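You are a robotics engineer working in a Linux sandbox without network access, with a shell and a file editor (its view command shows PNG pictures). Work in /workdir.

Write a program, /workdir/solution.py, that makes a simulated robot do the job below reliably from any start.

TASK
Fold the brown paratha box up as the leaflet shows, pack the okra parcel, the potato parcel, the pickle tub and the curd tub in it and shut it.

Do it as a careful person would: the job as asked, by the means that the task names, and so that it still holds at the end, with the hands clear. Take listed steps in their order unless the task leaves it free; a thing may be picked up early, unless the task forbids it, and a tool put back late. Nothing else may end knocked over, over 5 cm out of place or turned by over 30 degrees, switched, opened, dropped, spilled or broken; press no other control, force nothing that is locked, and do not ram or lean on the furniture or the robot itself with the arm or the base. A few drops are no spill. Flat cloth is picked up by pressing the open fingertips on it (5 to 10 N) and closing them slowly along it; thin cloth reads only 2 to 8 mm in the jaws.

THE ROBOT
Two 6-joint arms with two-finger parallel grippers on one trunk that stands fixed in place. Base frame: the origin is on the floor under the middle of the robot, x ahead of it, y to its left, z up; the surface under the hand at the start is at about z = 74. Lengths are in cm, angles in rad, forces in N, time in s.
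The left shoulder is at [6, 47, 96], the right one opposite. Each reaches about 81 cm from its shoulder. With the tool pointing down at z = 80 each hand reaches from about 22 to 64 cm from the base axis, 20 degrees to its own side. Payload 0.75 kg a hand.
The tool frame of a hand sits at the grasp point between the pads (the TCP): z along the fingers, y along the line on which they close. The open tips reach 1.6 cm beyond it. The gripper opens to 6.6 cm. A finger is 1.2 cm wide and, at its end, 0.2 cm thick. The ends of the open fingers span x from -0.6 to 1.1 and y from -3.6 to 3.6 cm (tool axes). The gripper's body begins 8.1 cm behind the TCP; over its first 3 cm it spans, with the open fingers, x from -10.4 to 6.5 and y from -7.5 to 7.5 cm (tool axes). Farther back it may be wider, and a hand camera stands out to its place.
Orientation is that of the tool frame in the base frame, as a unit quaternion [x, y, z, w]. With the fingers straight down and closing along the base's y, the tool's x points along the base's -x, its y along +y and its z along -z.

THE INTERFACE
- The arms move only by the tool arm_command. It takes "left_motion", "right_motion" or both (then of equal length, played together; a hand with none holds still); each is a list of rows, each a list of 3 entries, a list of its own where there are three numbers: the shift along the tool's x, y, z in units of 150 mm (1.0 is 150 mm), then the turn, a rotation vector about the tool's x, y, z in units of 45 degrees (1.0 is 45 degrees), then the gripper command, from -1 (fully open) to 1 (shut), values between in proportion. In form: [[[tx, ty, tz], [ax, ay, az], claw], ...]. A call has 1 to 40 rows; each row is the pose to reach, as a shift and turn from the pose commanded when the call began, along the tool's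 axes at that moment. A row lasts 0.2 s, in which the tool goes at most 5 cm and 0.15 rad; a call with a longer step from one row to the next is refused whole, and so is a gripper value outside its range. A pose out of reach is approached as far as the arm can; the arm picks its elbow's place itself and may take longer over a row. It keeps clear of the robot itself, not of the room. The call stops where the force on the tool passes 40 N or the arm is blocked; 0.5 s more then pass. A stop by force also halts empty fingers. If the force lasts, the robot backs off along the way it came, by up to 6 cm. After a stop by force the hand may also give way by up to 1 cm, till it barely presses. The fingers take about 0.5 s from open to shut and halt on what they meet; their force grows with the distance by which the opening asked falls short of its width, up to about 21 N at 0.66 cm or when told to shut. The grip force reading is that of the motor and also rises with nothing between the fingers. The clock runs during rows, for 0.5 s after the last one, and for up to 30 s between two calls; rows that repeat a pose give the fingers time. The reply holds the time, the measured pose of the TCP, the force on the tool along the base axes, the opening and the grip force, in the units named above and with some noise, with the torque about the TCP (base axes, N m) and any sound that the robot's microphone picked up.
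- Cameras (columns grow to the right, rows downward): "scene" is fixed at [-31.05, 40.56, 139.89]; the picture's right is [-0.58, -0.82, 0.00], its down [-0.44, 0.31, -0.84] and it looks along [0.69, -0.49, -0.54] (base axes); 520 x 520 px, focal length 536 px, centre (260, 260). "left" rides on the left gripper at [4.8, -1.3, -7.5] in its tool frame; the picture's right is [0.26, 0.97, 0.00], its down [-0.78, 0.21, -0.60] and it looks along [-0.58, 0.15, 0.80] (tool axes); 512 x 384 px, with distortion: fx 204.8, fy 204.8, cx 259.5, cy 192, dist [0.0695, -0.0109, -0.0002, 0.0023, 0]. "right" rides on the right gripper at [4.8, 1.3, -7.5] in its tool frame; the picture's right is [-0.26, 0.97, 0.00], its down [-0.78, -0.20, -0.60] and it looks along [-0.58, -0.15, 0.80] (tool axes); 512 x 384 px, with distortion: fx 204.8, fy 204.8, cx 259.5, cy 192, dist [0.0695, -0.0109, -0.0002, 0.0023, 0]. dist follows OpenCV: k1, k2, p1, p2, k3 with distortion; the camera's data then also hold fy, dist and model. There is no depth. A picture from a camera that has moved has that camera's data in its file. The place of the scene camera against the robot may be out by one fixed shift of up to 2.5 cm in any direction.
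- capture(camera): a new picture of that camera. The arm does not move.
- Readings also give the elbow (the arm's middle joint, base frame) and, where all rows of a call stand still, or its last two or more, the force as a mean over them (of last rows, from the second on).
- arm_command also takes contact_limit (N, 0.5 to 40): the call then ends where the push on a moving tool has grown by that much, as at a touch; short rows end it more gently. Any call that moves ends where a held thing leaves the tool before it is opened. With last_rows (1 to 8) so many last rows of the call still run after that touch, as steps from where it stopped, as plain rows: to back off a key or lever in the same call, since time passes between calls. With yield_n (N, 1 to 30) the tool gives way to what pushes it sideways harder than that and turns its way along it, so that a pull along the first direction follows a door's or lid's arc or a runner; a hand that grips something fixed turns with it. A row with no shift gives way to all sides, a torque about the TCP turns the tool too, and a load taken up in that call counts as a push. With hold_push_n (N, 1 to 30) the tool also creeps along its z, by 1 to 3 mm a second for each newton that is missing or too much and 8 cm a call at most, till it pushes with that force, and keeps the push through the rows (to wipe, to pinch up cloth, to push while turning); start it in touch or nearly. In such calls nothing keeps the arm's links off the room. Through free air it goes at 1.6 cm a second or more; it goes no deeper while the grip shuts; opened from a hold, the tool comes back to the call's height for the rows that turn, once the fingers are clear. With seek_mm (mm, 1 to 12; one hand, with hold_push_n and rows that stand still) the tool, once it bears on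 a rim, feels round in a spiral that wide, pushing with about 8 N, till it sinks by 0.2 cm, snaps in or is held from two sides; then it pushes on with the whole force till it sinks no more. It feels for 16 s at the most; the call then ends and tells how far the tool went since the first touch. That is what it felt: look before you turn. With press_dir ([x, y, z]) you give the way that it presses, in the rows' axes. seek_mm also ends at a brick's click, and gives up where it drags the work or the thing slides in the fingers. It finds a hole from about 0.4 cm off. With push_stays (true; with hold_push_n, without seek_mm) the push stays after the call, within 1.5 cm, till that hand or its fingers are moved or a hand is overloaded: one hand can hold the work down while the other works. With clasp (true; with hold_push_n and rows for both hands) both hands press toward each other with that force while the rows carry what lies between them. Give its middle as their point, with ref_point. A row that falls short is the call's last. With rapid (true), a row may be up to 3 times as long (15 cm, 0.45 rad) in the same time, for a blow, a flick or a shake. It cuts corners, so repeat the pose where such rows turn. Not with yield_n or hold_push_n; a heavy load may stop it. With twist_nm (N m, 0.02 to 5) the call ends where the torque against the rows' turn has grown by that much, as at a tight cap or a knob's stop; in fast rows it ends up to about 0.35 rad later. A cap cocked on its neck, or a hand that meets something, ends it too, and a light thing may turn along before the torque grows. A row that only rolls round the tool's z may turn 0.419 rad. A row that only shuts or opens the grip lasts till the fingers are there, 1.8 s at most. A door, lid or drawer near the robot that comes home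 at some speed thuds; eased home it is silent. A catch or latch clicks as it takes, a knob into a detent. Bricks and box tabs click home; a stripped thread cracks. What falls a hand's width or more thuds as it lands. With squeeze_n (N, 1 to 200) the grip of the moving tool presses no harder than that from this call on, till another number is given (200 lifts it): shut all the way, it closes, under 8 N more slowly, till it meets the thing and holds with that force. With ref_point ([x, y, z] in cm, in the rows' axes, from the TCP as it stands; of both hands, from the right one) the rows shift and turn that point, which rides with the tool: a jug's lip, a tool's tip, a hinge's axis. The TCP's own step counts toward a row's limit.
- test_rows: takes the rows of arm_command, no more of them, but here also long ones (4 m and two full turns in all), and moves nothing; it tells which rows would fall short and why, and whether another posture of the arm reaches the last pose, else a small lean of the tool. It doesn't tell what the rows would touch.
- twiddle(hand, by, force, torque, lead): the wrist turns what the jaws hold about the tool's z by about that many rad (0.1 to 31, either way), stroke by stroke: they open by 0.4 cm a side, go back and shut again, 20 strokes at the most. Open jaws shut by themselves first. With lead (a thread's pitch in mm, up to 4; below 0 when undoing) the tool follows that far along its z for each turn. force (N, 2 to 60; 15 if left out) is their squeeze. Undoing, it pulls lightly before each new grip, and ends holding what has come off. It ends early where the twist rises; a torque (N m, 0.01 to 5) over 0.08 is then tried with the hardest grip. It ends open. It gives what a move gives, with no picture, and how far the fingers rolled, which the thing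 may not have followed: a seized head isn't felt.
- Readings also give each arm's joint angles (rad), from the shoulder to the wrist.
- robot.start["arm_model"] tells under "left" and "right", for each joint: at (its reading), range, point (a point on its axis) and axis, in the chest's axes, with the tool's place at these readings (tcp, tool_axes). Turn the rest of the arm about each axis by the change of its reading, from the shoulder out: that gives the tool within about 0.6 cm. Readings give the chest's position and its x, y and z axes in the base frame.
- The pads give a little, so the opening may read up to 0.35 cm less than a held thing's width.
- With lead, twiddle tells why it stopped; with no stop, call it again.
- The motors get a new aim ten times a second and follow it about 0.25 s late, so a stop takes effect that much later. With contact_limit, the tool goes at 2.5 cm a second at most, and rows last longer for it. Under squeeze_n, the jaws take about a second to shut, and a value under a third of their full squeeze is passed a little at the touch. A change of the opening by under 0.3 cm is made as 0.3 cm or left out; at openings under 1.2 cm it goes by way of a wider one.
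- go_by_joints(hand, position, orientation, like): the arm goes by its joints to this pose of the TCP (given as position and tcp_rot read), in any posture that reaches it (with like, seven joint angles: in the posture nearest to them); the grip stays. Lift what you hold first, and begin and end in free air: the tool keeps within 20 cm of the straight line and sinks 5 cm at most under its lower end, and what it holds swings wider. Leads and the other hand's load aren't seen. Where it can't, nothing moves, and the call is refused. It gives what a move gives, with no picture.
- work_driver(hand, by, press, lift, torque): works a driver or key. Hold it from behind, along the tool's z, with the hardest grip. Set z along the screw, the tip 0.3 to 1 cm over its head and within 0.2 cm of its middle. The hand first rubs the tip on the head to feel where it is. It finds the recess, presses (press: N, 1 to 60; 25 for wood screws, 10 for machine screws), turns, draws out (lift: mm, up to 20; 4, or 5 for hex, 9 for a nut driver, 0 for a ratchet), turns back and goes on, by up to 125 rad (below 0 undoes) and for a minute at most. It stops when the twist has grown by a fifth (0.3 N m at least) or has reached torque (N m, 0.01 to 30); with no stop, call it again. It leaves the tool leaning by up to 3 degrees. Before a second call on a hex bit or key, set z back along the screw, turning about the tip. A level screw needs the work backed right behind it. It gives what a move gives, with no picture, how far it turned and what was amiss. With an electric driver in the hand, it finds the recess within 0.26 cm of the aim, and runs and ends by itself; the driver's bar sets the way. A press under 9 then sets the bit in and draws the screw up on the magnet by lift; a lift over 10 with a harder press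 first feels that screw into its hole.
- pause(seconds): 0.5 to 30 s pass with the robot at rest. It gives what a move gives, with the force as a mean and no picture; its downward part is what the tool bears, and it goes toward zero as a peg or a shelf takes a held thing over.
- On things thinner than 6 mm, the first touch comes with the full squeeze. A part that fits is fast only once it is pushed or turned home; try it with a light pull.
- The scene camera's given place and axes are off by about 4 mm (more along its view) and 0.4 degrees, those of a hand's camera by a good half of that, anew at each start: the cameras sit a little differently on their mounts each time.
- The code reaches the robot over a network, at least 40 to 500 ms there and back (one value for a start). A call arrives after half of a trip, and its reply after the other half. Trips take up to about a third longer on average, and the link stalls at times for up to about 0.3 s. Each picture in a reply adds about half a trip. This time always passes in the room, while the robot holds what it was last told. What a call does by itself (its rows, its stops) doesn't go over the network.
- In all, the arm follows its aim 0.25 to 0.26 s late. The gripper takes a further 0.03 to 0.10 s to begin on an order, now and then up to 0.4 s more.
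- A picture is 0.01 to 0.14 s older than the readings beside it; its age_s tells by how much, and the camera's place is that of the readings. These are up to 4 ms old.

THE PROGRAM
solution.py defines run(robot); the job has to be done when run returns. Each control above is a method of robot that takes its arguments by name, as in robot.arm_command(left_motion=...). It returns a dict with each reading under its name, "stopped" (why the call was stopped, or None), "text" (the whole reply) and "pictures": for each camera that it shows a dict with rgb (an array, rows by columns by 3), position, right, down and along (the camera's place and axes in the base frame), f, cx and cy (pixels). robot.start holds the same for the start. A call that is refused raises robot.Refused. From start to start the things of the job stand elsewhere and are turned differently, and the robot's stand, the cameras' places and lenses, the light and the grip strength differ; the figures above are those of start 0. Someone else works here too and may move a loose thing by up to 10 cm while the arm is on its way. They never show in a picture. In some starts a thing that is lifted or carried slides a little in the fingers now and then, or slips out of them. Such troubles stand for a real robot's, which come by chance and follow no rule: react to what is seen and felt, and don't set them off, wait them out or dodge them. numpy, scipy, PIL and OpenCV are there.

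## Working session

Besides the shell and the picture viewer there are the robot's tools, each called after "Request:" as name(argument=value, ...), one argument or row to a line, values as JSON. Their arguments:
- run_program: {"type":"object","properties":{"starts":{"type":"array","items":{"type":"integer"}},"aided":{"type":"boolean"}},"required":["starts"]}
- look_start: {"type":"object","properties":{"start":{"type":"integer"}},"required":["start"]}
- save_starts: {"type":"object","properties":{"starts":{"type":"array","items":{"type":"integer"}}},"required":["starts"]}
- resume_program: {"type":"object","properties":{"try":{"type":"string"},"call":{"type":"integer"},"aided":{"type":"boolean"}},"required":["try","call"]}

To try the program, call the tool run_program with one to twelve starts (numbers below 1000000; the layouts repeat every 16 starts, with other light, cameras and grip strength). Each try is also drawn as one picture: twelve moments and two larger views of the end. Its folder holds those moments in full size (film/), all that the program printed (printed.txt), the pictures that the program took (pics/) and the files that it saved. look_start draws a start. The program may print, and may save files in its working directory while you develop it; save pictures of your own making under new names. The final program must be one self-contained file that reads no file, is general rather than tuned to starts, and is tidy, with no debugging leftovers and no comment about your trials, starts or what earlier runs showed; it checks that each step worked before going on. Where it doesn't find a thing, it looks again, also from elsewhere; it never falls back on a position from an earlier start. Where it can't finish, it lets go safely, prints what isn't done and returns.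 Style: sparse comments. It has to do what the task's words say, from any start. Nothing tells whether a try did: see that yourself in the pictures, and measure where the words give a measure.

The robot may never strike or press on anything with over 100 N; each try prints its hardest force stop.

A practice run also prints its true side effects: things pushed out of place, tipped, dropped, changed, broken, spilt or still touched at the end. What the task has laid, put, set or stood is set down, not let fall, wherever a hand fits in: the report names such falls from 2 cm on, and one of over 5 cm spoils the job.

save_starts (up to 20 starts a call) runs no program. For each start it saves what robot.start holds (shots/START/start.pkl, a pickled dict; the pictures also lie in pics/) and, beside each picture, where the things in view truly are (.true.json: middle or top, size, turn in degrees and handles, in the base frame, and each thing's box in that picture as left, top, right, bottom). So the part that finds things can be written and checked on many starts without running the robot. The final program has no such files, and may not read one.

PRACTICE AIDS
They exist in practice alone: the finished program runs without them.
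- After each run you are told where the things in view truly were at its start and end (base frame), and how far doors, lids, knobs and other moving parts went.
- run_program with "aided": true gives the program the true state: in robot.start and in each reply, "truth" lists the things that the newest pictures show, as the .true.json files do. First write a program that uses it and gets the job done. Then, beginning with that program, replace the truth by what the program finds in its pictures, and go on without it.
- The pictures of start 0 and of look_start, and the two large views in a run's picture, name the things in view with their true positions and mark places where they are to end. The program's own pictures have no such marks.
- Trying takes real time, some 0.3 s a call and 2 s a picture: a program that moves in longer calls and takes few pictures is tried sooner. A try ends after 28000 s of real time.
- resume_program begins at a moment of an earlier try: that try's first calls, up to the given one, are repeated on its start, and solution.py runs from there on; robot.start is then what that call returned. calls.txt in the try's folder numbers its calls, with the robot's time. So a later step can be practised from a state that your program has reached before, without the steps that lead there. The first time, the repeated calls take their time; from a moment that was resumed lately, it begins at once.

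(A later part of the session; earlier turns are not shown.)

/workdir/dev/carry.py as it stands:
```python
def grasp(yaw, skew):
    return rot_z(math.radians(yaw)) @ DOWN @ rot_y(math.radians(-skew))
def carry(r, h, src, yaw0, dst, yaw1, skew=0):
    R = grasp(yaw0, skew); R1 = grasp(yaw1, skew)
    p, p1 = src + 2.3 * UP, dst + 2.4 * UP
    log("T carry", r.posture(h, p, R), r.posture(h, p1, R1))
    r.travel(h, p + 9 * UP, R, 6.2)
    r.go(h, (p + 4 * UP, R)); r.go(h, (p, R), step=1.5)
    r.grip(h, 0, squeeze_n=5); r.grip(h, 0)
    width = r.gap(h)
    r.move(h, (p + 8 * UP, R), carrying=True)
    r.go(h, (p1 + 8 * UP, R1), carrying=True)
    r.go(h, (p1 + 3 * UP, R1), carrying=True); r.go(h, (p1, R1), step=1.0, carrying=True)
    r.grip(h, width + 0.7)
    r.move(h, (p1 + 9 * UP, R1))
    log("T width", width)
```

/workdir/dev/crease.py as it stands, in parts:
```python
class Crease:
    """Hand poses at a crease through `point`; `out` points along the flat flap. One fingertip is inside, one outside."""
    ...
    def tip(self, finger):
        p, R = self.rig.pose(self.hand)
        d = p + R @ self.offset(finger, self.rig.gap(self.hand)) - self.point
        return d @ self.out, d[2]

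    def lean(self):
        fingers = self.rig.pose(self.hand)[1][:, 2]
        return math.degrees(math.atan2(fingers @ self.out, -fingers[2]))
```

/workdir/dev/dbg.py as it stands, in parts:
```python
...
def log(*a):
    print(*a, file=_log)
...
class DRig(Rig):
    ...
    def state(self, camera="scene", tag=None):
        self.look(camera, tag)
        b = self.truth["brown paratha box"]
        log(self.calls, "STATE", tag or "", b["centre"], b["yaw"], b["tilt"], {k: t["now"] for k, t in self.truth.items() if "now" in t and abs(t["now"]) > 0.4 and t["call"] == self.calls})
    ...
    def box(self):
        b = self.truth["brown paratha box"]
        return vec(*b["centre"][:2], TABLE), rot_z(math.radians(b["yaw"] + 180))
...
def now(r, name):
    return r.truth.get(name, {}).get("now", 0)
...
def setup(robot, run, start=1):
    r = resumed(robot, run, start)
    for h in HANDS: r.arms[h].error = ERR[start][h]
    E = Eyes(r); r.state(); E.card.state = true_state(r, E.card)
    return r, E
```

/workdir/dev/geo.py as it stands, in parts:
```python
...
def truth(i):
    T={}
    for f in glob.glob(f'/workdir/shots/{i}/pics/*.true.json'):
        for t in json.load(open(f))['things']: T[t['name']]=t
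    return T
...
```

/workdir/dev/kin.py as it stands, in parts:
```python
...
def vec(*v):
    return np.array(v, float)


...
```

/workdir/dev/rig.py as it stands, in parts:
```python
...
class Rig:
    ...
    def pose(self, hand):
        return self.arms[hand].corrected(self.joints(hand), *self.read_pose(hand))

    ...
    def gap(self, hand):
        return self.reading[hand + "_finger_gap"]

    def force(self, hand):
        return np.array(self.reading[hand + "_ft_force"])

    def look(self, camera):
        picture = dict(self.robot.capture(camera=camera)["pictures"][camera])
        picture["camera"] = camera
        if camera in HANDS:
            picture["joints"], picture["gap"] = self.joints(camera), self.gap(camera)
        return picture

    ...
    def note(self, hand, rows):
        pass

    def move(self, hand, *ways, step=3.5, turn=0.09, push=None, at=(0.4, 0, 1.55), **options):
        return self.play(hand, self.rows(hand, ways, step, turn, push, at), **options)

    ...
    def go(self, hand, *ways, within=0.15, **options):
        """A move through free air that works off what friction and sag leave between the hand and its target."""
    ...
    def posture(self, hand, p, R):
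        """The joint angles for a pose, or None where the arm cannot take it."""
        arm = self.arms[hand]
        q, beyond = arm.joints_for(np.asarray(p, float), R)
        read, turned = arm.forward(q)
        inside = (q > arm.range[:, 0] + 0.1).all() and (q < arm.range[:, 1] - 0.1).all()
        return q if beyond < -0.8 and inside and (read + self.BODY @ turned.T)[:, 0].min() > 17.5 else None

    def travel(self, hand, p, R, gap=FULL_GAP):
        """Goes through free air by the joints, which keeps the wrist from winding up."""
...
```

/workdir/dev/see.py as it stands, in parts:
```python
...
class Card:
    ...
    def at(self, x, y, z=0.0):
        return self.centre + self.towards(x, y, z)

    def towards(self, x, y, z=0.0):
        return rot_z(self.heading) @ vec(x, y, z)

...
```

View /workdir/runs/055_start1/film.png

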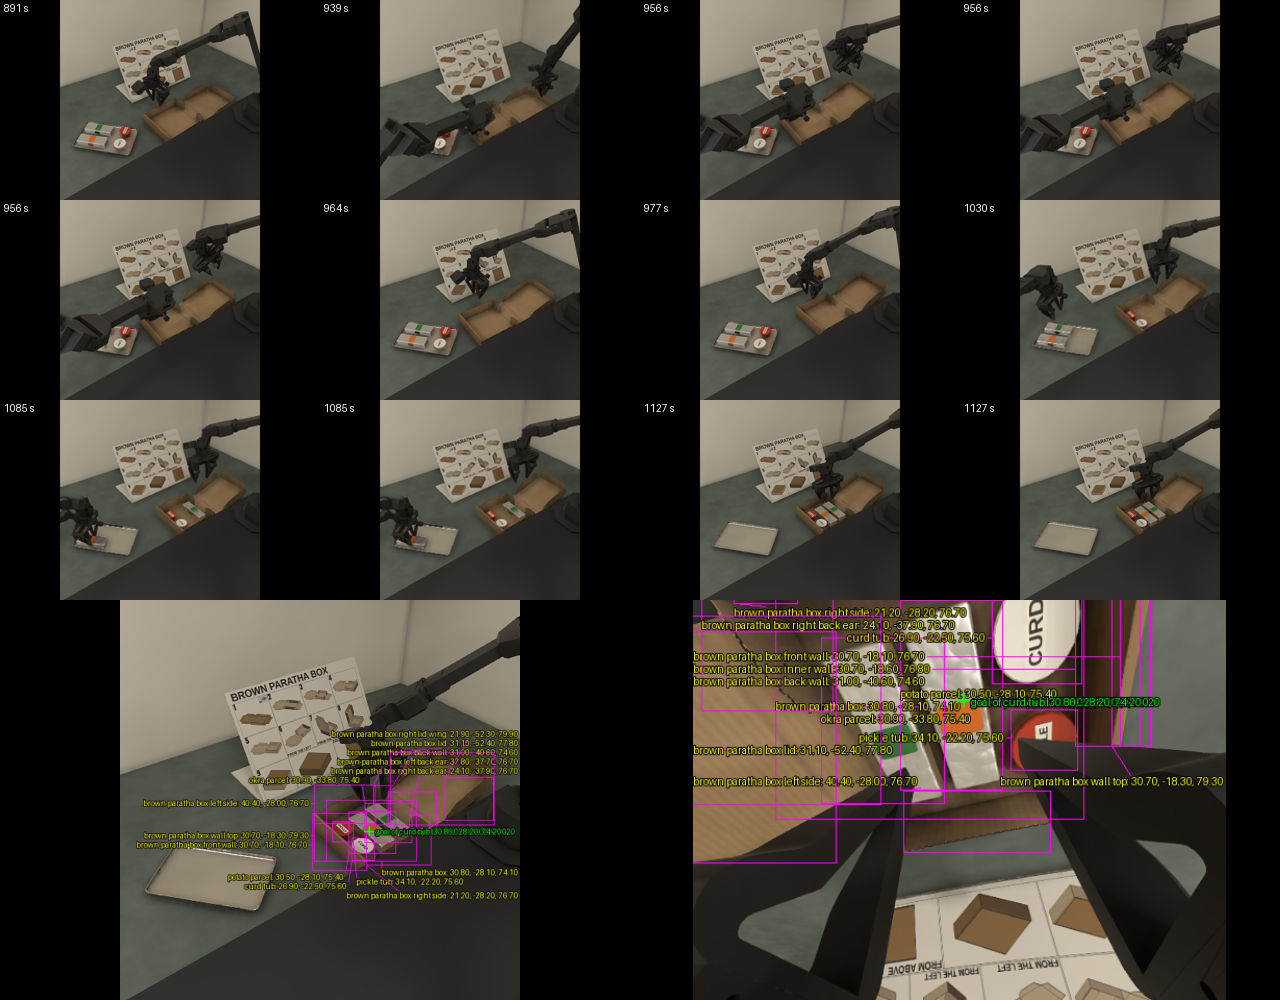

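```bash
cd /workdir; grep -E '^T|STATE' runs/054_start1/log.txt | cut -c1-420 | tail -22; cat dev/dbg.py
```

```text
T (array([ 1.34,  1.02,  0.88, -0.5 ,  1.14,  1.39]), np.float64(-3.4751489355595453))
T 631 [-0.32  3.7 ] [-0.32  3.7 ] L0 g 0.0 w,l,f [0, 0, 91] wings,ears [92, 91, 111, 78] [-2 -4  2] [30.8, -18.1] 178.0 
T 632 [-1.88  3.6 ] [-1.88  3.6 ] L0 g 0.0 w,l,f [0, 0, 91] wings,ears [92, 91, 148, 78] [-2 -3  2] [30.8, -18.1] 178.0 
T 633 [-2.81  3.58] [-2.81  3.58] L0 g 0.0 w,l,f [0, 0, 91] wings,ears [92, 91, 172, 78] [-4 -2  1] [30.8, -18.1] 178.0 
T 634 [1.68 8.92] [1.68 8.92] L0 g 0.0 w,l,f [0, 0, 91] wings,ears [92, 91, 90, 78] [ 0  1 -3] [30.8, -18.1] 178.0 
T 636 [-0.75  3.79] [-0.75  3.79] L-0 g 0.0 w,l,f [0, 0, 91] wings,ears [92, 91, 90, 116] [-3 -2  1] [30.9, -18.1] 178.0 
T 637 [-2.21  3.73] [-2.21  3.73] L-0 g 0.0 w,l,f [0, 0, 91] wings,ears [92, 91, 90, 147] [-2 -2  1] [30.9, -18.1] 178.0 
T 638 [-3.03  3.42] [-3.03  3.42] L-0 g 0.0 w,l,f [0, 0, 91] wings,ears [92, 91, 90, 172] [ 3  2 -1] [30.8, -18.1] 178.0 
T 639 [1.46 9.08] [1.46 9.08] L-0 g 0.0 w,l,f [0, 0, 91] wings,ears [92, 91, 90, 90] [ 0  0 -3] [30.8, -18.1] 178.0 
T 642 [24.42  2.53] [24.48  2.53] L-0 g 0.06 w,l,f [0, 0, 90] wings,ears [92, 91, 89, 90] [ 1 -1  4] [30.8, -18.1] 178.0 
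T 643 [23.68  6.75] [23.74  6.76] L8 g 0.06 w,l,f [0, 5, 87] wings,ears [92, 91, 89, 90] [-1  1 -3] [30.8, -18.1] 178.0 
T 644 [22.13 10.89] [22.19 10.91] L17 g 0.06 w,l,f [0, 10, 85] wings,ears [92, 91, 89, 90] [ 0  1 -3] [30.8, -18.1] 178.0 1
T 645 [19.98 14.56] [20.03 14.59] L26 g 0.06 w,l,f [0, 13, 84] wings,ears [92, 91, 89, 90] [ 0  1 -3] [30.8, -18.1] 178.0 1
T 646 [17.25 17.75] [17.3  17.79] L36 g 0.06 w,l,f [0, 14, 84] wings,ears [92, 91, 89, 90] [-2 -2 -1] [30.8, -18.1] 178.0 1
T 647 [14.01 20.4 ] [14.06 20.45] L45 g 0.06 w,l,f [0, 14, 83] wings,ears [92, 91, 89, 90] [-2 -3 -1] [30.8, -18.1] 178.0 1
T 648 [10.3  22.47] [10.34 22.52] L54 g 0.06 w,l,f [0, 14, 82] wings,ears [92, 91, 89, 90] [-2 -4 -1] [30.8, -18.1] 178.0 
T 649 [ 6.16 23.88] [ 6.19 23.94] L63 g 0.06 w,l,f [59, 14, 81] wings,ears [92, 91, 89, 90] [-2 -3  0] [30.8, -18.1] 178.0 
T 650 [ 2.04 24.71] [ 2.07 24.77] L65 g 0.06 w,l,f [64, 19, 73] wings,ears [92, 91, 89, 90] [-2 -5  4] [30.9, -18.1] 178.0 
T 651 [18.57 16.  ] [18.62 16.03] L31 g 0.06 w,l,f [64, 14, 84] wings,ears [92, 91, 89, 90] [4 0 1] [30.8, -18.1] 178.0 
T 652 [16.82 14.91] [20.23 16.93] L31 g 3.97 w,l,f [64, 5, 84] wings,ears [92, 91, 89, 90] [2 1 0] [30.8, -18.1] 178.0 
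T 653 [13.25 19.91] [16.65 21.97] L31 g 3.97 w,l,f [64, 5, 84] wings,ears [92, 91, 89, 90] [ 1  1 -3] [30.8, -18.1] 178.0 
656 STATE  [30.8, -18.1, 74.1] 178.0 0 {'right back ear': 90.2, 'left side': 89.9, 'right side': 89.1, 'lid': 5.0, 'front wall': 89.5, 'left lid wing': 91.5, 'wall top': 85.4, 'right lid wing': 91.0, 'lid flap': 83.8}

import pickle, os
np.set_printoptions(precision=2, suppress=True, linewidth=200)
_log = open("log.txt", "w", buffering=1)
def log(*a):
    print(*a, file=_log)
_STD = ("stops so far", "time", "left_", "right_", "left j", "right j", "chest")
class DRig(Rig):
    calls = 0
    def __init__(self, robot):
        self.truth = {}
        self.trace = []
        outer = self
        class Spy:
            start = robot.start
            Refused = robot.Refused
            def __getattr__(s, name):
                def call(**kw):
                    r = getattr(robot, name)(**kw)
                    outer.calls += 1
                    for t in r.get("truth") or []:
                        outer.truth[t["name"].replace("brown paratha box ", "")] = dict(t, call=outer.calls)
                    return r
                return call
        for t in robot.start.get("truth") or []:
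            self.truth[t["name"].replace("brown paratha box ", "")] = dict(t, call=0)
        super().__init__(Spy())
    def note(self, h, n):
        extra = [l for l in self.reading["text"].split("\n") if not l.startswith(_STD)]
        p, R = self.pose(h); g, G = self.goal(h)
        log(self.calls, "t%.1f" % self.reading["time"], h[0], n, "at", p, "err", p - g, np.degrees(rotvec(R @ G.T)).round(1), "F", self.force(h), "gap", self.gap(h), self.reading[h + "_finger_force"], *extra, self.brief())
        self.trace.append(dict(call=self.calls, hand=h, sags=dict(self.sag), loads=dict(self.load), q=self.joints(h), force=self.force(h), torque=np.array(self.reading[h + "_torque"]), aim=dict(self.aim), leads=dict(self.lead), opening=dict(self.opening), target=dict(self.target),
            errors={k: a.error for k, a in self.arms.items()}, truth=dict(self.truth), extra=self.extra()))
        if self.calls % 1 == 0:
            with open("trace.pkl", "ab") as f: pickle.dump(self.trace[-1], f)
    def extra(self): return None
    def look(self, camera, tag=None):
        pic = super().look(camera)
        pickle.dump(dict(pic=pic, truth=self.truth, error={h: a.error for h, a in self.arms.items()}, reading={k: v for k, v in self.reading.items() if k != "pictures"}), open("p%03d%s.pkl" % (self.calls, "_" + tag if tag else ""), "wb"))
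        return pic
    def state(self, camera="scene", tag=None):
        self.look(camera, tag)
        b = self.truth["brown paratha box"]
        log(self.calls, "STATE", tag or "", b["centre"], b["yaw"], b["tilt"], {k: t["now"] for k, t in self.truth.items() if "now" in t and abs(t["now"]) > 0.4 and t["call"] == self.calls})
    def brief(self):
        b = self.truth.get("brown paratha box")
        if not b: return ""
        short = lambda k: "".join(w[0] for w in k.split())
        return "| %s %s %s " % (b["centre"], b["yaw"], b["tilt"]) + " ".join("%s=%.0f" % (short(k), t["now"]) for k, t in sorted(self.truth.items()) if "now" in t and abs(t["now"]) > 0.9 and t["call"] == self.calls)
    def box(self):
        b = self.truth["brown paratha box"]
        return vec(*b["centre"][:2], TABLE), rot_z(math.radians(b["yaw"] + 180))
ERR1 = np.array([-0.03369, 0.01484, -0.00323, 0.11615, 0.01104, -0.08275, 0.0067, -0.0124, -0.00135, 0.23045, -0.63069, -0.01793, -0.00051, 0.0024, 0.00157, -0.02795, -0.09702, 0.36958])
def resumed(robot, run, start=1):
    """A DRig that carries on where that run's trace stood at this time."""
    s0 = pickle.load(open("/workdir/shots/%d/start.pkl" % (start % 16), "rb"))
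    log("resume keys", [k for k in robot.start if k not in s0], [k for k in s0 if k not in robot.start])
    class Shim:
        start = dict(s0, **robot.start)
        Refused = robot.Refused
        def __getattr__(s, n): return getattr(robot, n)
    r = DRig(Shim())
    trace = []
    with open("/workdir/runs/%s/trace.pkl" % run, "rb") as f:
        while True:
            try: e = pickle.load(f)
            except EOFError: break
            trace += e if isinstance(e, list) else [e]
    e = min(trace, key=lambda e: np.abs(e["q"] - r.joints(e["hand"])).sum() - 1e-5 * e["call"] + sum(np.linalg.norm(e["aim"][h][0] - r.read_pose(h)[0]) > 4 for h in HANDS))
    r.aim, r.lead, r.load, r.opening, r.calls = e["aim"], e["leads"], e["loads"], e["opening"], e["call"]
    r.sag = e["sags"]
    r.target = e.get("target") or {h: r.arms[h].inverse(*r.aim[h], r.joints(h))[0] - r.lead[h] - r.load[h] - r.sag[h] for h in HANDS}
    r.truth = dict(e.get("truth", {}), **r.truth)
    for h, err in e.get("errors", {}).items(): r.arms[h].error = err
    r.last = e
    with open("trace.pkl", "ab") as f: pickle.dump(e, f)
    log("resumed at", e["call"])
    return r
def _crease_note(k):
    r = k.rig; c, B = r.box()
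    off = (k.point - (c + B @ k.local)) @ k.out
    log("T", r.calls, vec(*k.tip(-1)) + (off, 0), vec(*k.tip(1)) + (off, 0), "lean %.1f" % k.lean(), "gap", r.gap(k.hand), r.reading[k.hand + "_finger_force"], "flap", r.truth.get(k.name, {}).get("now"), r.force(k.hand), "off %.2f" % off, r.truth["brown paratha box"]["yaw"])
Crease.note = _crease_note
def crease(r, name, local, out, side, h="right", look=True):
    if look: r.state(look if isinstance(look, str) else "scene")
    c, B = r.box()
    k = Crease(r, h, c + B @ vec(*local), B @ vec(*out), side); k.name, k.local = name, vec(*local)
    return k
Crease.name = None; Crease.local = None
def _crease_note(k):
    r = k.rig; c, B = r.box()
    off = (k.point - (c + B @ k.local)) @ k.out if k.local is not None else 0
    log("T", r.calls, vec(*k.tip(-1)) + (off, 0), vec(*k.tip(1)) + (off, 0), "L%.0f" % k.lean(), "g", r.gap(k.hand), r.reading[k.hand + "_finger_force"], "flap", r.truth.get(k.name or r.watch, {}).get("now"), r.force(k.hand), "M%.0f" % (100 * np.cross(k.out, UP) @ r.reading[k.hand + "_torque"]), "off %.1f" % off, r.truth["brown paratha box"]["yaw"], r.truth["brown paratha box"]["tilt"] or "")
Crease.note = _crease_note
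DRig.watch = None
def now(r, name):
    return r.truth.get(name, {}).get("now", 0)
def place(r, F, x, y, yaw, name="left side", local=(9.6, 2, 0), out=(1, 0, 0), side=1):
    k = crease(r, name, local, out, side); c, B = r.box()
    turn = wrap(math.radians(yaw) - math.atan2(B[1, 0], B[0, 0]))
    if np.linalg.norm(vec(x, y) - c[:2]) + 15 * abs(turn) > 1:
        F.drag(k, now(r, name), vec(x - c[0], y - c[1], 0), turn, c)
def fold(r, F, name, local, out, side, width, peak, enough, rest=None, look="scene"):
    for i in range(6):
        k = crease(r, name, local, out, side, look=look)
        a = rest() if rest else now(r, name)
        if a > enough or (i > 1 and a < 2): break
        F.stroke(k, width, a, peak)
def ear(r, F, sx, sy, side, **o):
    r.watch = "%s %s ear" % ("left" if sx > 0 else "right", "front" if sy > 0 else "back")
    c, B = r.box()
    F.ear(c + B @ vec(9.6 * sx, 9.7 * sy, 0), B[:, 0] * sx, B[:, 1] * sy, side, **o)
    r.state("right")

def front_note(k):
    r = k.rig; b = r.truth["brown paratha box"]; c, B = r.box()
    off = (k.point - (c + B @ k.local)) @ k.out
    extra = [l for l in r.reading["text"].split("\n") if not l.startswith(_STD)]
    log("T", r.calls, vec(*k.tip(-1)) + (off, 0), vec(*k.tip(1)) + (off, 0), "L%.0f" % k.lean(), "g", r.gap(k.hand), r.reading[k.hand + "_finger_force"], "a,t,b", [round(now(r, n)) for n in ("front wall", "wall top", "inner wall")], "ears", [round(now(r, n)) for n in ("left front ear", "right front ear", "left side", "right side")], r.force(k.hand).round().astype(int), "off %.1f" % off, b["yaw"], b["tilt"] or "", *extra)


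ERR = {1: dict(left=np.array([-0.01595, 0.01427, -0.00761, 0.04969, 0.01903, 0.06177, -0.01107, -0.00775, 0.00025, -0.01746, 0.42455, -0.48307, 0.0021, 0.00672, 0.00332, -0.03846, 0.12027, 0.47023]) + np.r_[np.zeros(9), .26, -.11, np.zeros(7)],
    right=np.array([-0.03742, 0.01467, -0.0074, 0.11556, 0.01385, -0.08573, 0.00563, -0.00559, -0.00058, 0.01749, -0.42454, 0.02918, 0.00071, 0.00093, 0.00082, 0.05197, -0.10594, 0.42401]) + np.r_[np.zeros(9), .26, -.11, np.zeros(7)])}
def true_state(r, card):
    b = r.truth["brown paratha box"]; s = card.state.copy()
    s[:2] = b["centre"][:2]; s[5] = wrap(math.radians(b["yaw"] + 180))
    for n in card.NAMES[1:]:
        if n in r.truth: s[card.index(n)] = math.radians(r.truth[n].get("now", 0))
    return s
def compare(r, card, *tag):
    s = true_state(r, card); e = card.state - s
    log("SEE", r.calls, *tag, card.state[:2], "%.0f" % math.degrees(card.heading), "err", e[:2], "%.1f" % math.degrees(e[5]),
        " ".join("%s=%.0f/%.0f" % ("".join(w[0] for w in n.split()), card[n], math.degrees(s[card.index(n)])) for n in card.NAMES[1:] if abs(card[n]) > 4 or abs(s[card.index(n)]) > 0.07))
def setup(robot, run, start=1):
    r = resumed(robot, run, start)
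    for h in HANDS: r.arms[h].error = ERR[start][h]
    E = Eyes(r); r.state(); E.card.state = true_state(r, E.card)
    return r, E
```

```bash
cd /workdir; cat dev/crease.py dev/fold.py; ls runs/054_start1 runs/054_start1/film
```

```text
class Crease:
    """Hand poses at a crease through `point`; `out` points along the flat flap. One fingertip is inside, one outside."""

    def __init__(self, rig, hand, point, out, side, skew=0):
        self.rig, self.hand, self.point, self.out, self.side, self.skew = rig, hand, point, out, side, skew

    def turn(self, lean):
        upright = axes(-UP, -self.side * self.out) @ rot_y(math.radians(self.skew))
        return rot(np.cross(self.out, UP) * math.radians(lean)) @ upright

    def offset(self, finger, gap):
        return vec(0.4 - np.clip(self.skew / 20, -0.5, 0.5), -finger * self.side * gap / 2, 1.55)

    def pose(self, finger, along, height, lean, gap, ask=None):
        """The inner (-1) or outer (1) fingertip, or their middle (0), at this place."""
        R = self.turn(lean)
        return self.point + along * self.out + height * UP - R @ self.offset(finger, gap), R, gap if ask is None else ask

    def tip(self, finger):
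        p, R = self.rig.pose(self.hand)
        d = p + R @ self.offset(finger, self.rig.gap(self.hand)) - self.point
        return d @ self.out, d[2]

    def lean(self):
        fingers = self.rig.pose(self.hand)[1][:, 2]
        return math.degrees(math.atan2(fingers @ self.out, -fingers[2]))


def flap_edge(width, angle):
    """The outer lower edge of a raised flap: how far out from its crease and how high."""
    a = math.radians(angle)
    return vec(width * math.cos(a) + 0.1 * math.sin(a), width * math.sin(a) - 0.1 * math.cos(a) + 0.1)


class Folder:
    """Folds flaps with one hand: one fingertip holds the card down, the other finger moves the flap."""

    LEAN = 48

    def __init__(self, rig, hand):
        self.rig, self.hand = rig, hand
        self.trim = np.zeros(3)

    def bear(self, k, ways, want, gain=0.5, **options):
        """Follows waypoints while the inner fingertip presses; the push is trimmed towards the wanted force."""
        rig = self.rig
        done = rig.move(self.hand, *ways, step=1.0, turn=0.06, push=want + self.trim,
                        at=k.offset(-1, rig.gap(self.hand)), **options)
        if done:
            self.trim = self.trim + gain * np.clip(want + rig.force(self.hand), -8, 8)
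        k.note()
        return done

    def stroke(self, k, width, rest, peak, overhang=0.0, rim=0.0):
        rig, hand = self.rig, self.hand
        out, depth = flap_edge(width, rest)
        gap = min(FULL_GAP, out + 3.2)
        lean = -2.2 if depth < 0.9 else 0
        if depth + rim < 1.5:
            rig.go(hand, k.pose(1, out + 0.3, depth + 2.5, lean, gap), k.pose(1, out + 0.3, 0.45, lean, gap), within=0.08, squeeze_n=200)
            inside = gap - out - 0.3
        else:
            far = out + overhang
            rig.go(hand, k.pose(1, far + 0.9, depth + rim + 2.5, lean, gap), k.pose(1, far + 0.9, 0.8, lean, gap), squeeze_n=200)
            rig.go(hand, k.pose(1, far - 0.2, 0.6, lean, gap), step=0.45)
            k.point = k.point + (k.tip(1)[0] - far - 0.05) * k.out
            inside = rig.gap(hand) - far
        k.note()
        self.trim = np.zeros(3)
        for force in (4, 12):
            self.bear(k, [k.pose(-1, -inside, 0.17, lean, rig.gap(hand), gap)] * 2, -force * UP, gain=0)
        if lean < 0:
            floor = k.tip(1)[1]
            while lean < 1.5 and k.tip(1)[1] < floor + 0.012:
                floor, lean = min(floor, k.tip(1)[1]), lean + 0.25
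                self.bear(k, [k.pose(-1, -inside, 0.17, lean, rig.gap(hand), gap)], -16 * UP, gain=0)
        if depth < 1.5:
            self.bear(k, [k.pose(-1, -inside, 0.17, lean, inside + out, inside + out - 0.6)] * 3, -18 * UP, gain=0, squeeze_n=9)
            k.point = k.point + (k.tip(1)[0] - out + 0.05) * k.out
        inside, depth = -k.tip(-1)[0], depth - k.tip(1)[1]
        gentle = inside < 2.0
        if gentle:
            peak = min(peak, 40 + 25 * inside)
        ways = []
        for angle in np.arange(rest + 3, peak + 1, 3.0):
            reach = flap_edge(width, angle) + (inside, -0.17)
            span, slope = np.linalg.norm(reach), math.degrees(math.atan2(reach[1], reach[0]))
            lean = max(slope - math.degrees(math.asin(min(1, depth / span))), angle - 80, 0)
            if lean > self.LEAN and angle - self.LEAN < 42:
                break
            lean = min(lean, self.LEAN)
            gap = span * math.cos(math.radians(slope - lean))
            if angle > 90 + lean:
                gap = (inside * math.sin(math.radians(angle)) + 0.17) / math.sin(math.radians(angle - lean))
            ways.append(k.pose(-1, -inside, 0.17, lean, gap, gap - (0.8 if gentle else 0.35)))
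            reached = angle
        log("stroke", rest, "inside %.1f" % inside, "to", reached)
        for i in range(0, len(ways), 4):
            if not self.bear(k, ways[i:i + 4], -26 * UP - 4 * k.out, squeeze_n=10 if rest < 3 else 12 if gentle else 200):
                break
        along, lean = k.tip(-1)[0], k.lean()
        back = max(0, min(lean, 0.61 * (reached - 16) - 80))
        rig.move(hand, k.pose(-1, along, 0.3, lean, rig.gap(hand)), k.pose(-1, along, 0.5, lean, FULL_GAP), step=0.35, squeeze_n=200)
        return rig.move(hand, k.pose(-1, along, 1.0, back, FULL_GAP), k.pose(-1, along + 0.3, 8 + 0.6 * rim, 0, FULL_GAP))

    def ear(self, corner, outward, forward, side, peak=135):
        """Turns the ear at this corner in: one fingertip stands inside the corner, the other sweeps round it."""
        rig, hand = self.rig, self.hand

        def pose(anchor, finger, height, lean=4):
            span = np.subtract(finger, anchor)
            k = Crease(rig, hand, corner + anchor[0] * outward + anchor[1] * forward, unit(span[0] * outward + span[1] * forward), side)
            return k, k.pose(-1, 0, height, lean, min(FULL_GAP, np.linalg.norm(span)))

        anchor = vec(-2.3, -2.6)
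        rig.go(hand, pose((-1.9, -2.9), (2.7, 1.8), 7)[1], pose((-1.9, -2.9), (2.7, 1.8), 1.0)[1], squeeze_n=200)
        k, way = pose(anchor, (1.6, 2.7), 0.17)
        self.trim = np.zeros(3)
        self.bear(k, [pose(anchor, (1.6, 2.7), 0.6)[1], way], -4 * UP, gain=0)
        self.bear(k, [way] * 2, -14 * UP, gain=0)
        steps = []
        for angle in np.arange(0, peak + 1, 15):
            a = math.radians(angle)
            radius = 3.0 + 0.6 * angle / peak
            clear = 0.75 * max(0, 1 - angle / 110)
            steps.append(pose(anchor, radius * vec(-math.sin(a), math.cos(a)) + (0.1 + clear) * vec(math.cos(a), math.sin(a)), 0.17))
        for i in range(0, len(steps), 2):
            self.bear(steps[i][0], [s[1] for s in steps[i:i + 2]], -18 * UP)
        k, way = pose(anchor, (-1.2, 3.5), 0.17)
        self.bear(k, [way], -6 * UP, gain=0)
        return rig.move(hand, pose(anchor, (-1.2, 3.5), 1)[1], pose(anchor, (-1.2, 3.5), 8)[1])

    def drag(self, k, rest, shift, turn, about):
        """Takes a raised wall by its faces and slides the card: turned about a point, then shifted."""
        rig, hand = self.rig, self.hand
        middle = 0.5 * flap_edge(5.2, rest)[0]
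        rig.go(hand, k.pose(0, middle, 7, 0, 5), k.pose(0, middle, 1.5, 0, 5), squeeze_n=200)
        rig.move(hand, k.pose(0, 0, 1.5, 0, 0.3, 0), step=0.4)
        rig.grip(hand, 0)
        p, R = k.pose(0, 0, 1.5, 0, 0.3)[:2]
        ways = [(about + rot_z(turn * s) @ (p - about) + shift * s, rot_z(turn * s) @ R) for s in np.linspace(0, 1, 5)[1:]]
        rig.go(hand, *ways, step=2.0, turn=0.06)
        p, R = ways[-1]
        rig.grip(hand, 5)
        return rig.move(hand, (p + 6.5 * UP, R))

    def roll(self, k, wall, inner):
        """Takes the leaning front wall and the edge of its inner wall between the fingers and rolls both home."""
        rig, hand = self.rig, self.hand

        def pose(angle, lean, depth, gap, ask=None, clear=0.0, back=0.0):
            a, l = math.radians(angle), math.radians(lean)
            corner = 5.7 * vec(math.cos(a), math.sin(a)) + 0.1 * vec(math.sin(a), 1 - math.cos(a))
            tip = corner + depth * vec(math.sin(l), -math.cos(l)) + clear * vec(math.cos(l), math.sin(l))
            return k.pose(1, tip[0] - back, tip[1], lean, gap, ask)

        first = -52
        rig.go(hand, k.pose(0, 5, 12, -25, FULL_GAP), pose(wall, first, -3, FULL_GAP, clear=0.8), pose(wall, first, 1.0, FULL_GAP, clear=0.8), squeeze_n=200)
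        k.note()
        rig.move(hand, pose(wall, first, 1.0, 5.2, 4.6, clear=0.0), step=0.4, squeeze_n=14)
        rig.grip(hand, 4.3)
        k.note()
        for lean in np.linspace(first, 5, 6)[1:]:
            angle = wall + (86 - wall) * (lean - first) / (5 - first)
            rig.move(hand, pose(angle, lean, 1.0, rig.gap(hand), 4.2), turn=0.06)
            k.note()
        for s in np.linspace(0, 1, 7)[1:]:
            gap = 5.1 * math.cos(math.asin(3.8 * s / 5.1)) - 0.3
            rig.move(hand, pose(86 + 4 * s, 5 - 5 * s, 1.0 + 3.8 * s, gap, gap - 0.6, back=s), step=0.4, push=-8 * UP)
            k.note()
        if rig.gap(hand) > 4:
            return False
        for gap in (2.4, 1.6, 0.7):
            rig.move(hand, pose(90, 0, 4.8, gap, gap - 0.7, back=1), step=0.2, squeeze_n=200, push=-4 * UP)
            k.note()
        rig.grip(hand, 0)
        k.note()
runs/054_start1:
calls.txt
film
film.png
log.txt
p612.pkl
p613.pkl
p620.pkl
p656.pkl
pics
printed.txt
solution.py
trace.pkl

runs/054_start1/film:
00_822s.png
01_866s.png
02_866s.png
03_891s.png
04_892s.png
05_892s.png
06_892s.png
07_900s.png
08_948s.png
09_956s.png
10_956s.png
11_956s.png
```

```bash
cd /workdir; cat dev/see.py; cat dev/eyes.py
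```

```text
def box_panels():
    """name: (parent, point on the hinge, direction in which it lies flat, outline), in the axes of the box floor."""
    def both(*half):
        return list(half) + [(-x, y) for x, y in half[::-1]]

    panels = {
        "floor": (None, (0, 0), (0, 0), both((9.6, -9.95), (9.6, 9.95))),
        "front wall": ("floor", (0, 9.95), (0, 1), both((9.55, 9.95), (9.55, 15.15))),
        "wall top": ("front wall", (0, 15.15), (0, 1), both((9.24, 15.15), (9.24, 15.6))),
        "inner wall": ("wall top", (0, 15.6), (0, 1), both((9.24, 15.6), (9.24, 20.69))),
        "back wall": ("floor", (0, -9.95), (0, -1), both((9.55, -15.23), (9.55, -9.95))),
        "lid": ("back wall", (0, -15.23), (0, -1), both((9.24, -34.45), (9.24, -15.23))),
        "lid flap": ("lid", (0, -34.45), (0, -1), both((7.7, -38.94), (9.0, -34.45))),
    }
    for s, side in ((1, "left"), (-1, "right")):
        def mirrored(*points):
            return [(s * x, y) for x, y in points][::s]

        panels[side + " side"] = ("floor", (9.6 * s, 0), (s, 0), mirrored((9.6, -9.7), (14.79, -9.7), (14.79, 9.7), (9.6, 9.7)))
        panels[side + " front ear"] = (side + " side", (0, 9.7), (0, 1),
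                                       mirrored((9.8, 9.7), (14.79, 9.7), (14.79, 13.5), (13.67, 15.71), (9.8, 15.71)))
        panels[side + " back ear"] = (side + " side", (0, -9.7), (0, -1),
                                      mirrored((9.8, -15.45), (13.67, -15.45), (14.79, -13.5), (14.79, -9.7), (9.8, -9.7)))
        panels[side + " lid wing"] = ("lid", (9.24 * s, 0), (s, 0), mirrored(
            (9.24, -34.04), (13.76, -32.22), (13.76, -20.6), (12.16, -17.66), (10.56, -16.04), (9.24, -15.65)))
    return panels


class Card:
    """The box as hinged panels. Its state is x, y, lift, two tilts and the heading, then each hinge's angle."""

    PANELS = box_panels()
    NAMES = list(PANELS)

    def __init__(self):
        self.state = np.zeros(5 + len(self.NAMES))
        self.hinges = [(self.NAMES.index(parent), vec(*point, 0), np.cross(vec(*out, 0), UP))
                       for parent, point, out, _ in self.PANELS.values() if parent]
        self.outlines = [np.array([(x, y, 0.0) for x, y in panel[3]]) for panel in self.PANELS.values()]
        self.bounds = np.zeros((len(self.NAMES), 6, 3))
        edges, faces = [], []
        for k, corners in enumerate(self.outlines):
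            for j, (a, b) in enumerate(zip(corners, np.roll(corners, -1, 0))):
                along, length = unit(b - a), np.linalg.norm(b - a)
                self.bounds[k, j] = along[1], -along[0], along[0] * a[1] - along[1] * a[0]
                hinged = [i for i, (parent, point, axis) in enumerate(self.hinges, 1) if k in (i, parent)
                          and np.linalg.norm(np.cross(a - point, axis)) + np.linalg.norm(np.cross(b - point, axis)) < 0.05]
                if hinged in ([], [k]):
                    edges += [(k, bool(hinged), *(a + s * along), *along) for s in np.arange(0.3, length - 0.2, 0.5)]
            grid = np.mgrid[-15:15:1.0, -39:21:1.0, 1:2].reshape(3, -1).T + (0.5, 0.3, 0)
            faces += [(k, x, y, 0) for x, y, _ in grid[(grid @ self.bounds[k, :len(corners)].T < -0.4).all(1)]]
        edges += [(0, 0, s * x, 9.51, 0, 1, 0, 0) for s in (1, -1) for x in np.arange(4, 7, 0.5)]
        edges, faces = np.array(edges), np.array(faces)
        tabs = (edges[:, 3] > 20.68) & (np.abs(np.abs(edges[:, 2]) - 5.35) < 1.75)
        edges[tabs, 3] += 0.2
        self.edge_panel, self.creased, self.edge, self.tangent = edges[:, 0].astype(int), edges[:, 1] > 0, edges[:, 2:5], edges[:, 5:]
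        self.face_panel, self.face = faces[:, 0].astype(int), faces[:, 1:]

    def index(self, name):
        return 5 + self.NAMES.index(name)

    def __getitem__(self, name):
        return math.degrees(self.state[self.index(name)])

    def __setitem__(self, name, angle):
        self.state[self.index(name)] = math.radians(angle)

    @property
    def centre(self):
        return vec(*self.state[:2], TABLE)

    @property
    def heading(self):
        return wrap(self.state[5])

    def at(self, x, y, z=0.0):
        return self.centre + self.towards(x, y, z)

    def towards(self, x, y, z=0.0):
        return rot_z(self.heading) @ vec(x, y, z)

    def frames(self, state=None):
        state = self.state if state is None else state
        R, t = [rot((state[3], state[4], 0)) @ rot_z(state[5])], [state[:3] + (0, 0, TABLE + 0.1)]
        for (parent, point, axis), angle in zip(self.hinges, state[6:]):
            R.append(R[parent] @ rot(axis * angle))
            t.append(t[parent] + (R[parent] - R[-1]) @ point)
        return np.array(R), np.array(t)

    def placed(self, panel, points, state=None):
        R, t = self.frames(state)
        return np.einsum("...ij,...j->...i", R[panel], points) + t[panel]

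    def hidden(self, points, eye, state):
        R, t = self.frames(state)
        a, b = np.einsum("kij,ki->kj", R, eye - t)[:, None], (points - t[:, None]) @ R
        hit = a + (b - a) * (a[..., 2:] / (a[..., 2:] - b[..., 2:] + 1e-12))
        hit[..., 2] = 1
        inside = (hit @ self.bounds.transpose(0, 2, 1) <= 1e-9).all(2)
        return (inside & (a[..., 2] * b[..., 2] < 0) & (np.abs(b[..., 2]) > 0.12)).any(0)

    def outline_in(self, view, state):
        """The edge points in view: which they are, their pixels and normals, and the pixels that each stands for."""
        points = self.placed(self.edge_panel, self.edge, state)
        pixels = view.project(points)
        along = view.project(self.placed(self.edge_panel, self.edge + 0.5 * self.tangent, state)) - pixels
        length = np.linalg.norm(along, axis=1) + 1e-9
        seen = view.sample(view.clear, pixels) > 0.5
        seen &= ~(self.creased & (np.abs(state[5 + self.edge_panel]) < 0.5))
        seen[seen] = ~self.hidden(points[seen], view.p, state)
        return np.flatnonzero(seen), pixels[seen], along[seen, ::-1] * (1, -1) / length[seen, None], length[seen]

    def score(self, view, state):
        """How well a state explains the picture: edges where it has them, and card where its faces are."""
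        which, pixels, normals, length = self.outline_in(view, state)
        edge = view.edge_profile(pixels, normals, vec(-1.2, 0, 1.2)).max(1)
        edge = edge ** 2 / (edge ** 2 + 0.04 ** 2)
        faces = view.sample(view.evidence, view.project(self.placed(self.face_panel, self.face, state)))
        return (edge - np.where(self.creased[which], 0.15, 0.4)) @ length + 4 * np.minimum(faces, 0).sum()

    def refine(self, view, state, spread, windows):
        """Draws the edges onto those of the picture; `spread` tells how far each part of the state may be off."""
        free, first = np.flatnonzero(spread), state
        for window in windows:
            which, pixels, normals, _ = self.outline_in(view, state)
            offsets = np.linspace(-window, window, int(4 * window) + 1)
            profile = view.edge_profile(pixels, normals, offsets)
            best = (profile / (1 + (offsets / window) ** 2)).argmax(1)
            strength = profile[np.arange(len(best)), best]
            found = (strength > 0.03) & (best > 0) & (best < len(offsets) - 1)
            which, normals, goal = which[found], normals[found], (pixels + offsets[best, None] * normals)[found]

            def misfit(s):
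                return ((view.project(self.placed(self.edge_panel[which], self.edge[which], s)) - goal) * normals).sum(1)

            error, scale = misfit(state), max(0.7, window / 4)
            slopes = np.array([misfit(state + d) - error for d in 1e-4 * np.eye(len(state))[free]]).T / 1e-4
            prior, step = (4 * scale / spread[free]) ** 2, np.zeros(len(free))
            for k in range(6):
                weight = np.minimum(strength[found] / 0.08, 1) / (1 + ((error + slopes @ step) / scale / (1 + 2 / 2 ** k)) ** 2)
                step = -np.linalg.solve(slopes.T * weight @ slopes + np.diag(prior), slopes.T * weight @ error + prior * (state - first)[free])
            state = state.copy()
            state[free] += step
        good = np.abs(misfit(state)) < 1.2
        return state, (which[good], goal[good], normals[good]), good.sum() / max(len(pixels), 1)

    def search(self, views, state, turn, reach):
        """The place where the card's outline, cast on the table, covers most of the brown in the pictures."""
        cell, half = 0.5, 90
        size = half + int(reach / cell)
        grid = np.mgrid[-size:size + 1, -size:size + 1, 0:1].reshape(3, -1).T * cell + (state[0], state[1], TABLE)
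        brown = sum(view.sample(view.evidence, view.project(grid)) for view in views).reshape(2 * size + 1, -1)
        best, eye = (-np.inf, state), views[0].p
        for angle in np.radians(np.arange(-turn, turn + 1, 2.5)):
            trial = state + angle * np.eye(len(state))[5]
            shadow = np.zeros((2 * half + 1,) * 2, np.float32)
            for k, corners in enumerate(self.outlines):
                rays = self.placed(k, corners, trial) - eye
                cast = eye + rays * ((TABLE - eye[2]) / np.minimum(rays[:, 2:], -3))
                cv2.fillConvexPoly(shadow, np.round((cast[:, 1::-1] - state[1::-1]) / cell + half).astype(np.int32), 1.0)
            _, top, _, (j, i) = cv2.minMaxLoc(cv2.matchTemplate(brown.astype(np.float32), shadow, cv2.TM_CCORR))
            if top > best[0]:
                trial[:2] += (vec(i, j) + half - size) * cell
                best = top, trial
        return best[1]

    def scan(self, view, state, name, low, high):
        angles = np.radians(np.arange(low, high + 1, 3.0))
        trials = np.tile(state, (len(angles), 1))
        trials[:, self.index(name)] = angles
        doubt = 8 * np.abs(angles - self.state[self.index(name)])
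        return trials[np.argmax([self.score(view, trial) for trial in trials] - doubt)]

    def track(self, view, unsure):
        """Updates the state from a picture; `unsure` gives the range of each hinge that has been worked on.
        Returns the share of the edges in view that were found."""
        spread = np.r_[3, 3, 0, 0, 0, 0.2, np.full(len(self.hinges), 0.08)]
        rigid = spread * (np.arange(len(spread)) < 6)
        spread[[self.index(name) for name in unsure]] = 0.4
        results = []
        for state in (self.state, self.search([view], self.state, 30, 13)):
            state = self.refine(view, state, rigid, (14, 9, 5))[0]
            for _ in range(2):
                for name, (low, high) in unsure.items():
                    state = self.scan(view, state, name, low, high)
                state, _, share = self.refine(view, state, spread, (7, 4, 3, 2))
            results.append((self.score(view, state), share, state))
        _, share, self.state = max(results, key=lambda result: result[0])
        return share


class View:
    """A picture of a hand's camera, rid of its distortion, with the camera's true place."""

    FINGERS = ([(194, 166), (200, 180), (160, 383), (0, 383), (0, 246)], [(328, 132), (511, 138), (511, 383), (462, 383), (328, 150)])

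    def __init__(self, picture, arm, tints):
        self.arm, self.joints = arm, picture["joints"]
        u, _, vt = np.linalg.svd(np.column_stack([picture["right"], picture["down"], picture["along"]]))
        self.read = np.array(picture["position"], float), u @ vt
        self.place()
        self.focal, self.middle = vec(picture["f"], picture["fy"]), vec(picture["cx"], picture["cy"])
        K = np.array([[self.focal[0], 0, self.middle[0]], [0, self.focal[1], self.middle[1]], [0, 0, 1]])
        raw = np.asarray(picture["rgb"], np.uint8)
        maps = cv2.initUndistortRectifyMap(K, np.array(picture["dist"], float), None, K, raw.shape[1::-1], cv2.CV_32FC1)
        self.rgb = cv2.remap(raw, *maps, cv2.INTER_CUBIC, borderMode=cv2.BORDER_REPLICATE)
        clear = np.ones(raw.shape[:2], np.uint8)
        for finger in np.array(self.FINGERS):
            cv2.fillPoly(clear, [finger if picture["camera"] == "right" else finger * (-1, 1) + (516, 0)], 0)
        clear = cv2.remap(cv2.erode(clear, np.ones((21, 21))), *maps, cv2.INTER_NEAREST)

        logs = np.log(cv2.GaussianBlur(self.rgb.astype(np.float32), (0, 0), 0.8) + 4)
        light, red, yellow = logs.mean(2), logs[..., 0] - logs[..., 1], logs[..., 1] - logs[..., 2]
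        lit = (clear > 0) & (light > 3.7)
        tints += np.histogram2d(red[lit], yellow[lit], 100, [(-0.3, 0.7)] * 2)[0]
        counts = cv2.GaussianBlur(tints, (0, 0), 2)
        tint = np.add(np.unravel_index((counts[25:, 22:] * counts[:-25, :-22]).argmax(), (75, 78)), (25.5, 22.5)) / 100 - 0.3
        self.light, self.red, self.yellow = light, red - tint[0], yellow - tint[1]
        warmth = self.red + self.yellow
        card = (warmth > -0.2) & (warmth < 0.55) & (np.abs(self.red - 0.7 * self.yellow) < 0.14)
        self.level = np.median(light[card & lit]) if (card & lit).any() else 4.7
        dark = cv2.morphologyEx((light < self.level - 1.0).astype(np.uint8), cv2.MORPH_OPEN, np.ones((7, 7)))
        self.clear = (cv2.erode(clear, np.ones((5, 5)), borderValue=0) > cv2.dilate(dark, np.ones((11, 11)))).astype(np.float32)
        self.evidence = self.clear * np.where(card, 1, -1).astype(np.float32)

        near = cv2.dilate(cv2.medianBlur(card.astype(np.uint8), 3), np.ones((5, 5))) * self.clear
        slopes = [[cv2.Sobel(c, cv2.CV_32F, *d, scale=0.125) for d in ((1, 0), (0, 1))] for c in (light, 1.2 * warmth.astype(np.float32))]
        self.tensor = [cv2.GaussianBlur(sum(s[i] * s[j] for s in slopes), (0, 0), 0.9) * near for i, j in ((0, 0), (0, 1), (1, 1))]

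    def place(self, error=None):
        self.p, self.R = self.arm.camera(self.joints, *self.read, error)

    def project(self, points):
        q = (points - self.p) @ self.R
        return np.where(q[..., 2:] > 1, q[..., :2] / np.maximum(q[..., 2:], 1) * self.focal + self.middle, -1e3)

    def cast(self, pixels, height):
        """Where the rays through these pixels meet a level plane."""
        flat = (np.asarray(pixels, float) - self.middle) / self.focal
        rays = np.concatenate([flat, np.ones_like(flat[..., :1])], -1) @ self.R.T
        return self.p + rays * (height - self.p[2]) / np.minimum(rays[..., 2:], -1e-3)

    @staticmethod
    def sample(image, pixels):
        return map_coordinates(image, [pixels[..., 1], pixels[..., 0]], order=1)

    def edge_profile(self, pixels, normals, offsets):
        along = pixels[:, None] + offsets[:, None] * normals[:, None]
        xx, xy, yy = (self.sample(image, along) for image in self.tensor)
        x, y = normals[:, :1], normals[:, 1:]
        return np.sqrt(np.maximum(x * x * xx + 2 * x * y * xy + y * y * yy, 0))


class Eyes:
    """Keeps track of the box with the hand cameras, and learns from the flat blank where the hands truly are."""

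    SPREAD = np.repeat([0.08, 0.08, 0.01, 0.7, 0.005, 0.3], 3)

    def __init__(self, rig):
        self.rig, self.card = rig, Card()
        self.tints = {hand: np.zeros((100, 100)) for hand in HANDS}

    def view(self, hand):
        return View(self.rig.look(hand), self.rig.arms[hand], self.tints[hand])

    @staticmethod
    def facing(p, target, roll):
        """The orientation at p that has the target in the clear part of the picture."""
        return axes(target - p, rot_z(math.radians(roll))[:, 1]) @ rot_y(0.2)

    def find_blank(self):
        views = [self.view(hand) for hand in HANDS[::-1]]
        self.card.state[:2] = 38, -20
        self.card.state = self.card.search(views, self.card.state, 70, 35)

    def stations(self, hand, count):
        """Poses from which to look at the blank, as unlike each other as may be, in a short tour."""
        rig, target = self.rig, self.card.at(0, -4 if hand == "right" else 6)
        options = []
        for x, y, z, roll in itertools.product((27, 34, 41), range(-21, 43, 7), (91, 101), range(-90, 91, 45)):
            p = vec(x, target[1] + y, z)
            R = self.facing(p, target, roll)
            q = rig.posture(hand, p, R)
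            if q is not None and q[4] > 0.35 and abs(q[3]) < 1.4 and R[2, 2] < -0.62:
                options.append((p, R, q * (2, 2, 2, 1, 1, 0.6)))
        if len(options) < count:
            raise Trouble("the %s hand cannot get a good look at the blank" % hand)
        joints = np.array([q for _, _, q in options])
        chosen = [np.linalg.norm(joints - joints.mean(0), axis=1).argmin()]
        while len(chosen) < count:
            chosen.append(np.linalg.norm(joints[:, None] - joints[chosen], axis=2).min(1).argmax())
        tour = [chosen.pop(0)]
        while chosen:
            tour.append(chosen.pop(np.linalg.norm(joints[chosen] - joints[tour[-1]], axis=1).argmin()))
        return [options[k][:2] for k in tour]

    def sighting(self, view):
        """The blank's edge points in a picture whose camera may be off by some degrees."""
        card = self.card
        spread = np.r_[3, 3, 2, 0.1, 0.1, 0.1, np.zeros(len(card.hinges))]
        fits = [card.refine(view, state, spread, (24, 18, 12, 8, 5, 3, 2, 2))
                for state in (card.state, card.search([view], card.state, 30, 13))]
        state, points, share = max(fits, key=lambda fit: card.score(view, fit[0]))
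        log("sighting", state[:6] - card.state[:6], len(points[0]), "%.2f" % share)
        return (view, *points) if share > 0.7 and len(points[0]) > 80 else None

    def adjust(self, sightings):
        """Fits the arms' errors and the blank's place to the sightings; tells if they agree."""
        card, arms = self.card, list(self.rig.arms.values())
        spread = np.r_[self.SPREAD, self.SPREAD, 20, 20, 1]

        def state(x):
            return card.state + x[36:] @ np.eye(len(card.state))[[0, 1, 5]]

        def misfit(x):
            points, parts = card.placed(card.edge_panel, card.edge, state(x)), [x / spread]
            for view, which, goal, normals in sightings:
                view.place(x[:36].reshape(2, 18)[arms.index(view.arm)])
                parts.append(((view.project(points[which]) - goal) * normals).sum(1) * 10 / math.sqrt(len(which)))
            return parts

        fit = least_squares(lambda x: np.concatenate(misfit(x)), np.r_[arms[0].error, arms[1].error, 0, 0, 0],
                            x_scale=np.minimum(spread, 1), max_nfev=15, ftol=1e-4)
        misfits = [np.linalg.norm(part) for part in misfit(fit.x)]
        log("adjust", len(sightings), "worst %.1f prior %.1f" % (max(misfits[1:]), misfits[0]), state(fit.x)[[0, 1, 5]])
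        agree = max(misfits) < 8
        if agree:
            arms[0].error, arms[1].error, card.state = fit.x[:18], fit.x[18:36], state(fit.x)
        return agree

    def calibrate(self):
        """Has each hand look at the blank from all round; begins anew if the blank was moved meanwhile."""
        rig = self.rig
        for _ in range(3):
            self.find_blank()
            sightings = []
            for hand, other in (HANDS[::-1], HANDS):
                rig.park(other)
                seen = 0
                for p, R in self.stations(hand, 9):
                    rig.travel(hand, p, R)
                    sighting = self.sighting(self.view(hand))
                    if sighting and self.adjust(sightings + [sighting]):
                        sightings.append(sighting)
                        seen += 1
                if seen < 7:
                    break
            else:
                return
        raise Trouble("the hand cameras did not see the blank well enough")
```

```bash
cd /workdir/dev; cat > lidnote.py <<'EOF'
def lid_note(k, look=True):
    r = k.rig
    extra = [l for l in r.reading["text"].split("\n") if not l.startswith(_STD)]
    if look: r.look("scene")
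    b = r.truth["brown paratha box"]; c, B = r.box()
    d = B.T @ (r.truth["lid"]["pivot"] - c)
    log("T", r.calls, vec(*k.tip(-1)), vec(*k.tip(1)), "L%.0f" % k.lean(), "g", r.gap(k.hand), "w,l,f", [round(math.degrees(math.atan2(d[2] - .1, -9.95 - d[1])))] + [round(now(r, n)) for n in ("lid", "lid flap")], "wings,ears", [round(now(r, n)) for n in ("left lid wing", "right lid wing", "left back ear", "right back ear")], r.force(k.hand).round().astype(int), b["centre"][:2], b["yaw"], b["tilt"] or "", *extra)
EOF
cat > e32.py <<'EOF'
def run(robot):
    r, E = setup(robot, "055_start1"); card = E.card; h = "right"
    Crease.note = lid_note
    k = Crease(r, h, card.at(0, -9.95), card.towards(0, -1), 1)
    def on_lid(w, l, d, lean, off=0.15):
        a, b = math.radians(w), math.radians(w + l)
        p = 5.28 * vec(math.cos(a), math.sin(a)) + d * vec(math.cos(b), math.sin(b)) + off * vec(math.sin(b), -math.cos(b)) + (0, 0.1)
        return k.pose(0, *p, lean, 0)
    log("T", r.posture(h, *k.pose(0, 26, 2.5, -50, 0)[:2]))
    r.travel(h, *k.pose(0, 28, 14, -50, 0))
    r.go(h, k.pose(0, 27, 5, -50, 0), k.pose(0, 21, 2.5, -50, 0), squeeze_n=200); k.note()
    for w, l, d in ((25, 10, 16), (45, 14, 14), (65, 16, 11), (80, 18, 9), (90, 20, 8), (90, 35, 8), (90, 50, 9), (90, 62, 10), (90, 70, 10.5), (90, 76, 11), (90, 82, 11.5)):
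        r.move(h, on_lid(w, l, d, -50 + max(0, w + l - 125) * 0.8), step=1.5); k.note()
    r.state("scene")
EOF
./mk.sh kin.py rig.py see.py eyes.py crease.py fold.py dbg.py lidnote.py carry.py e32.py
```

```text
(no output)
```

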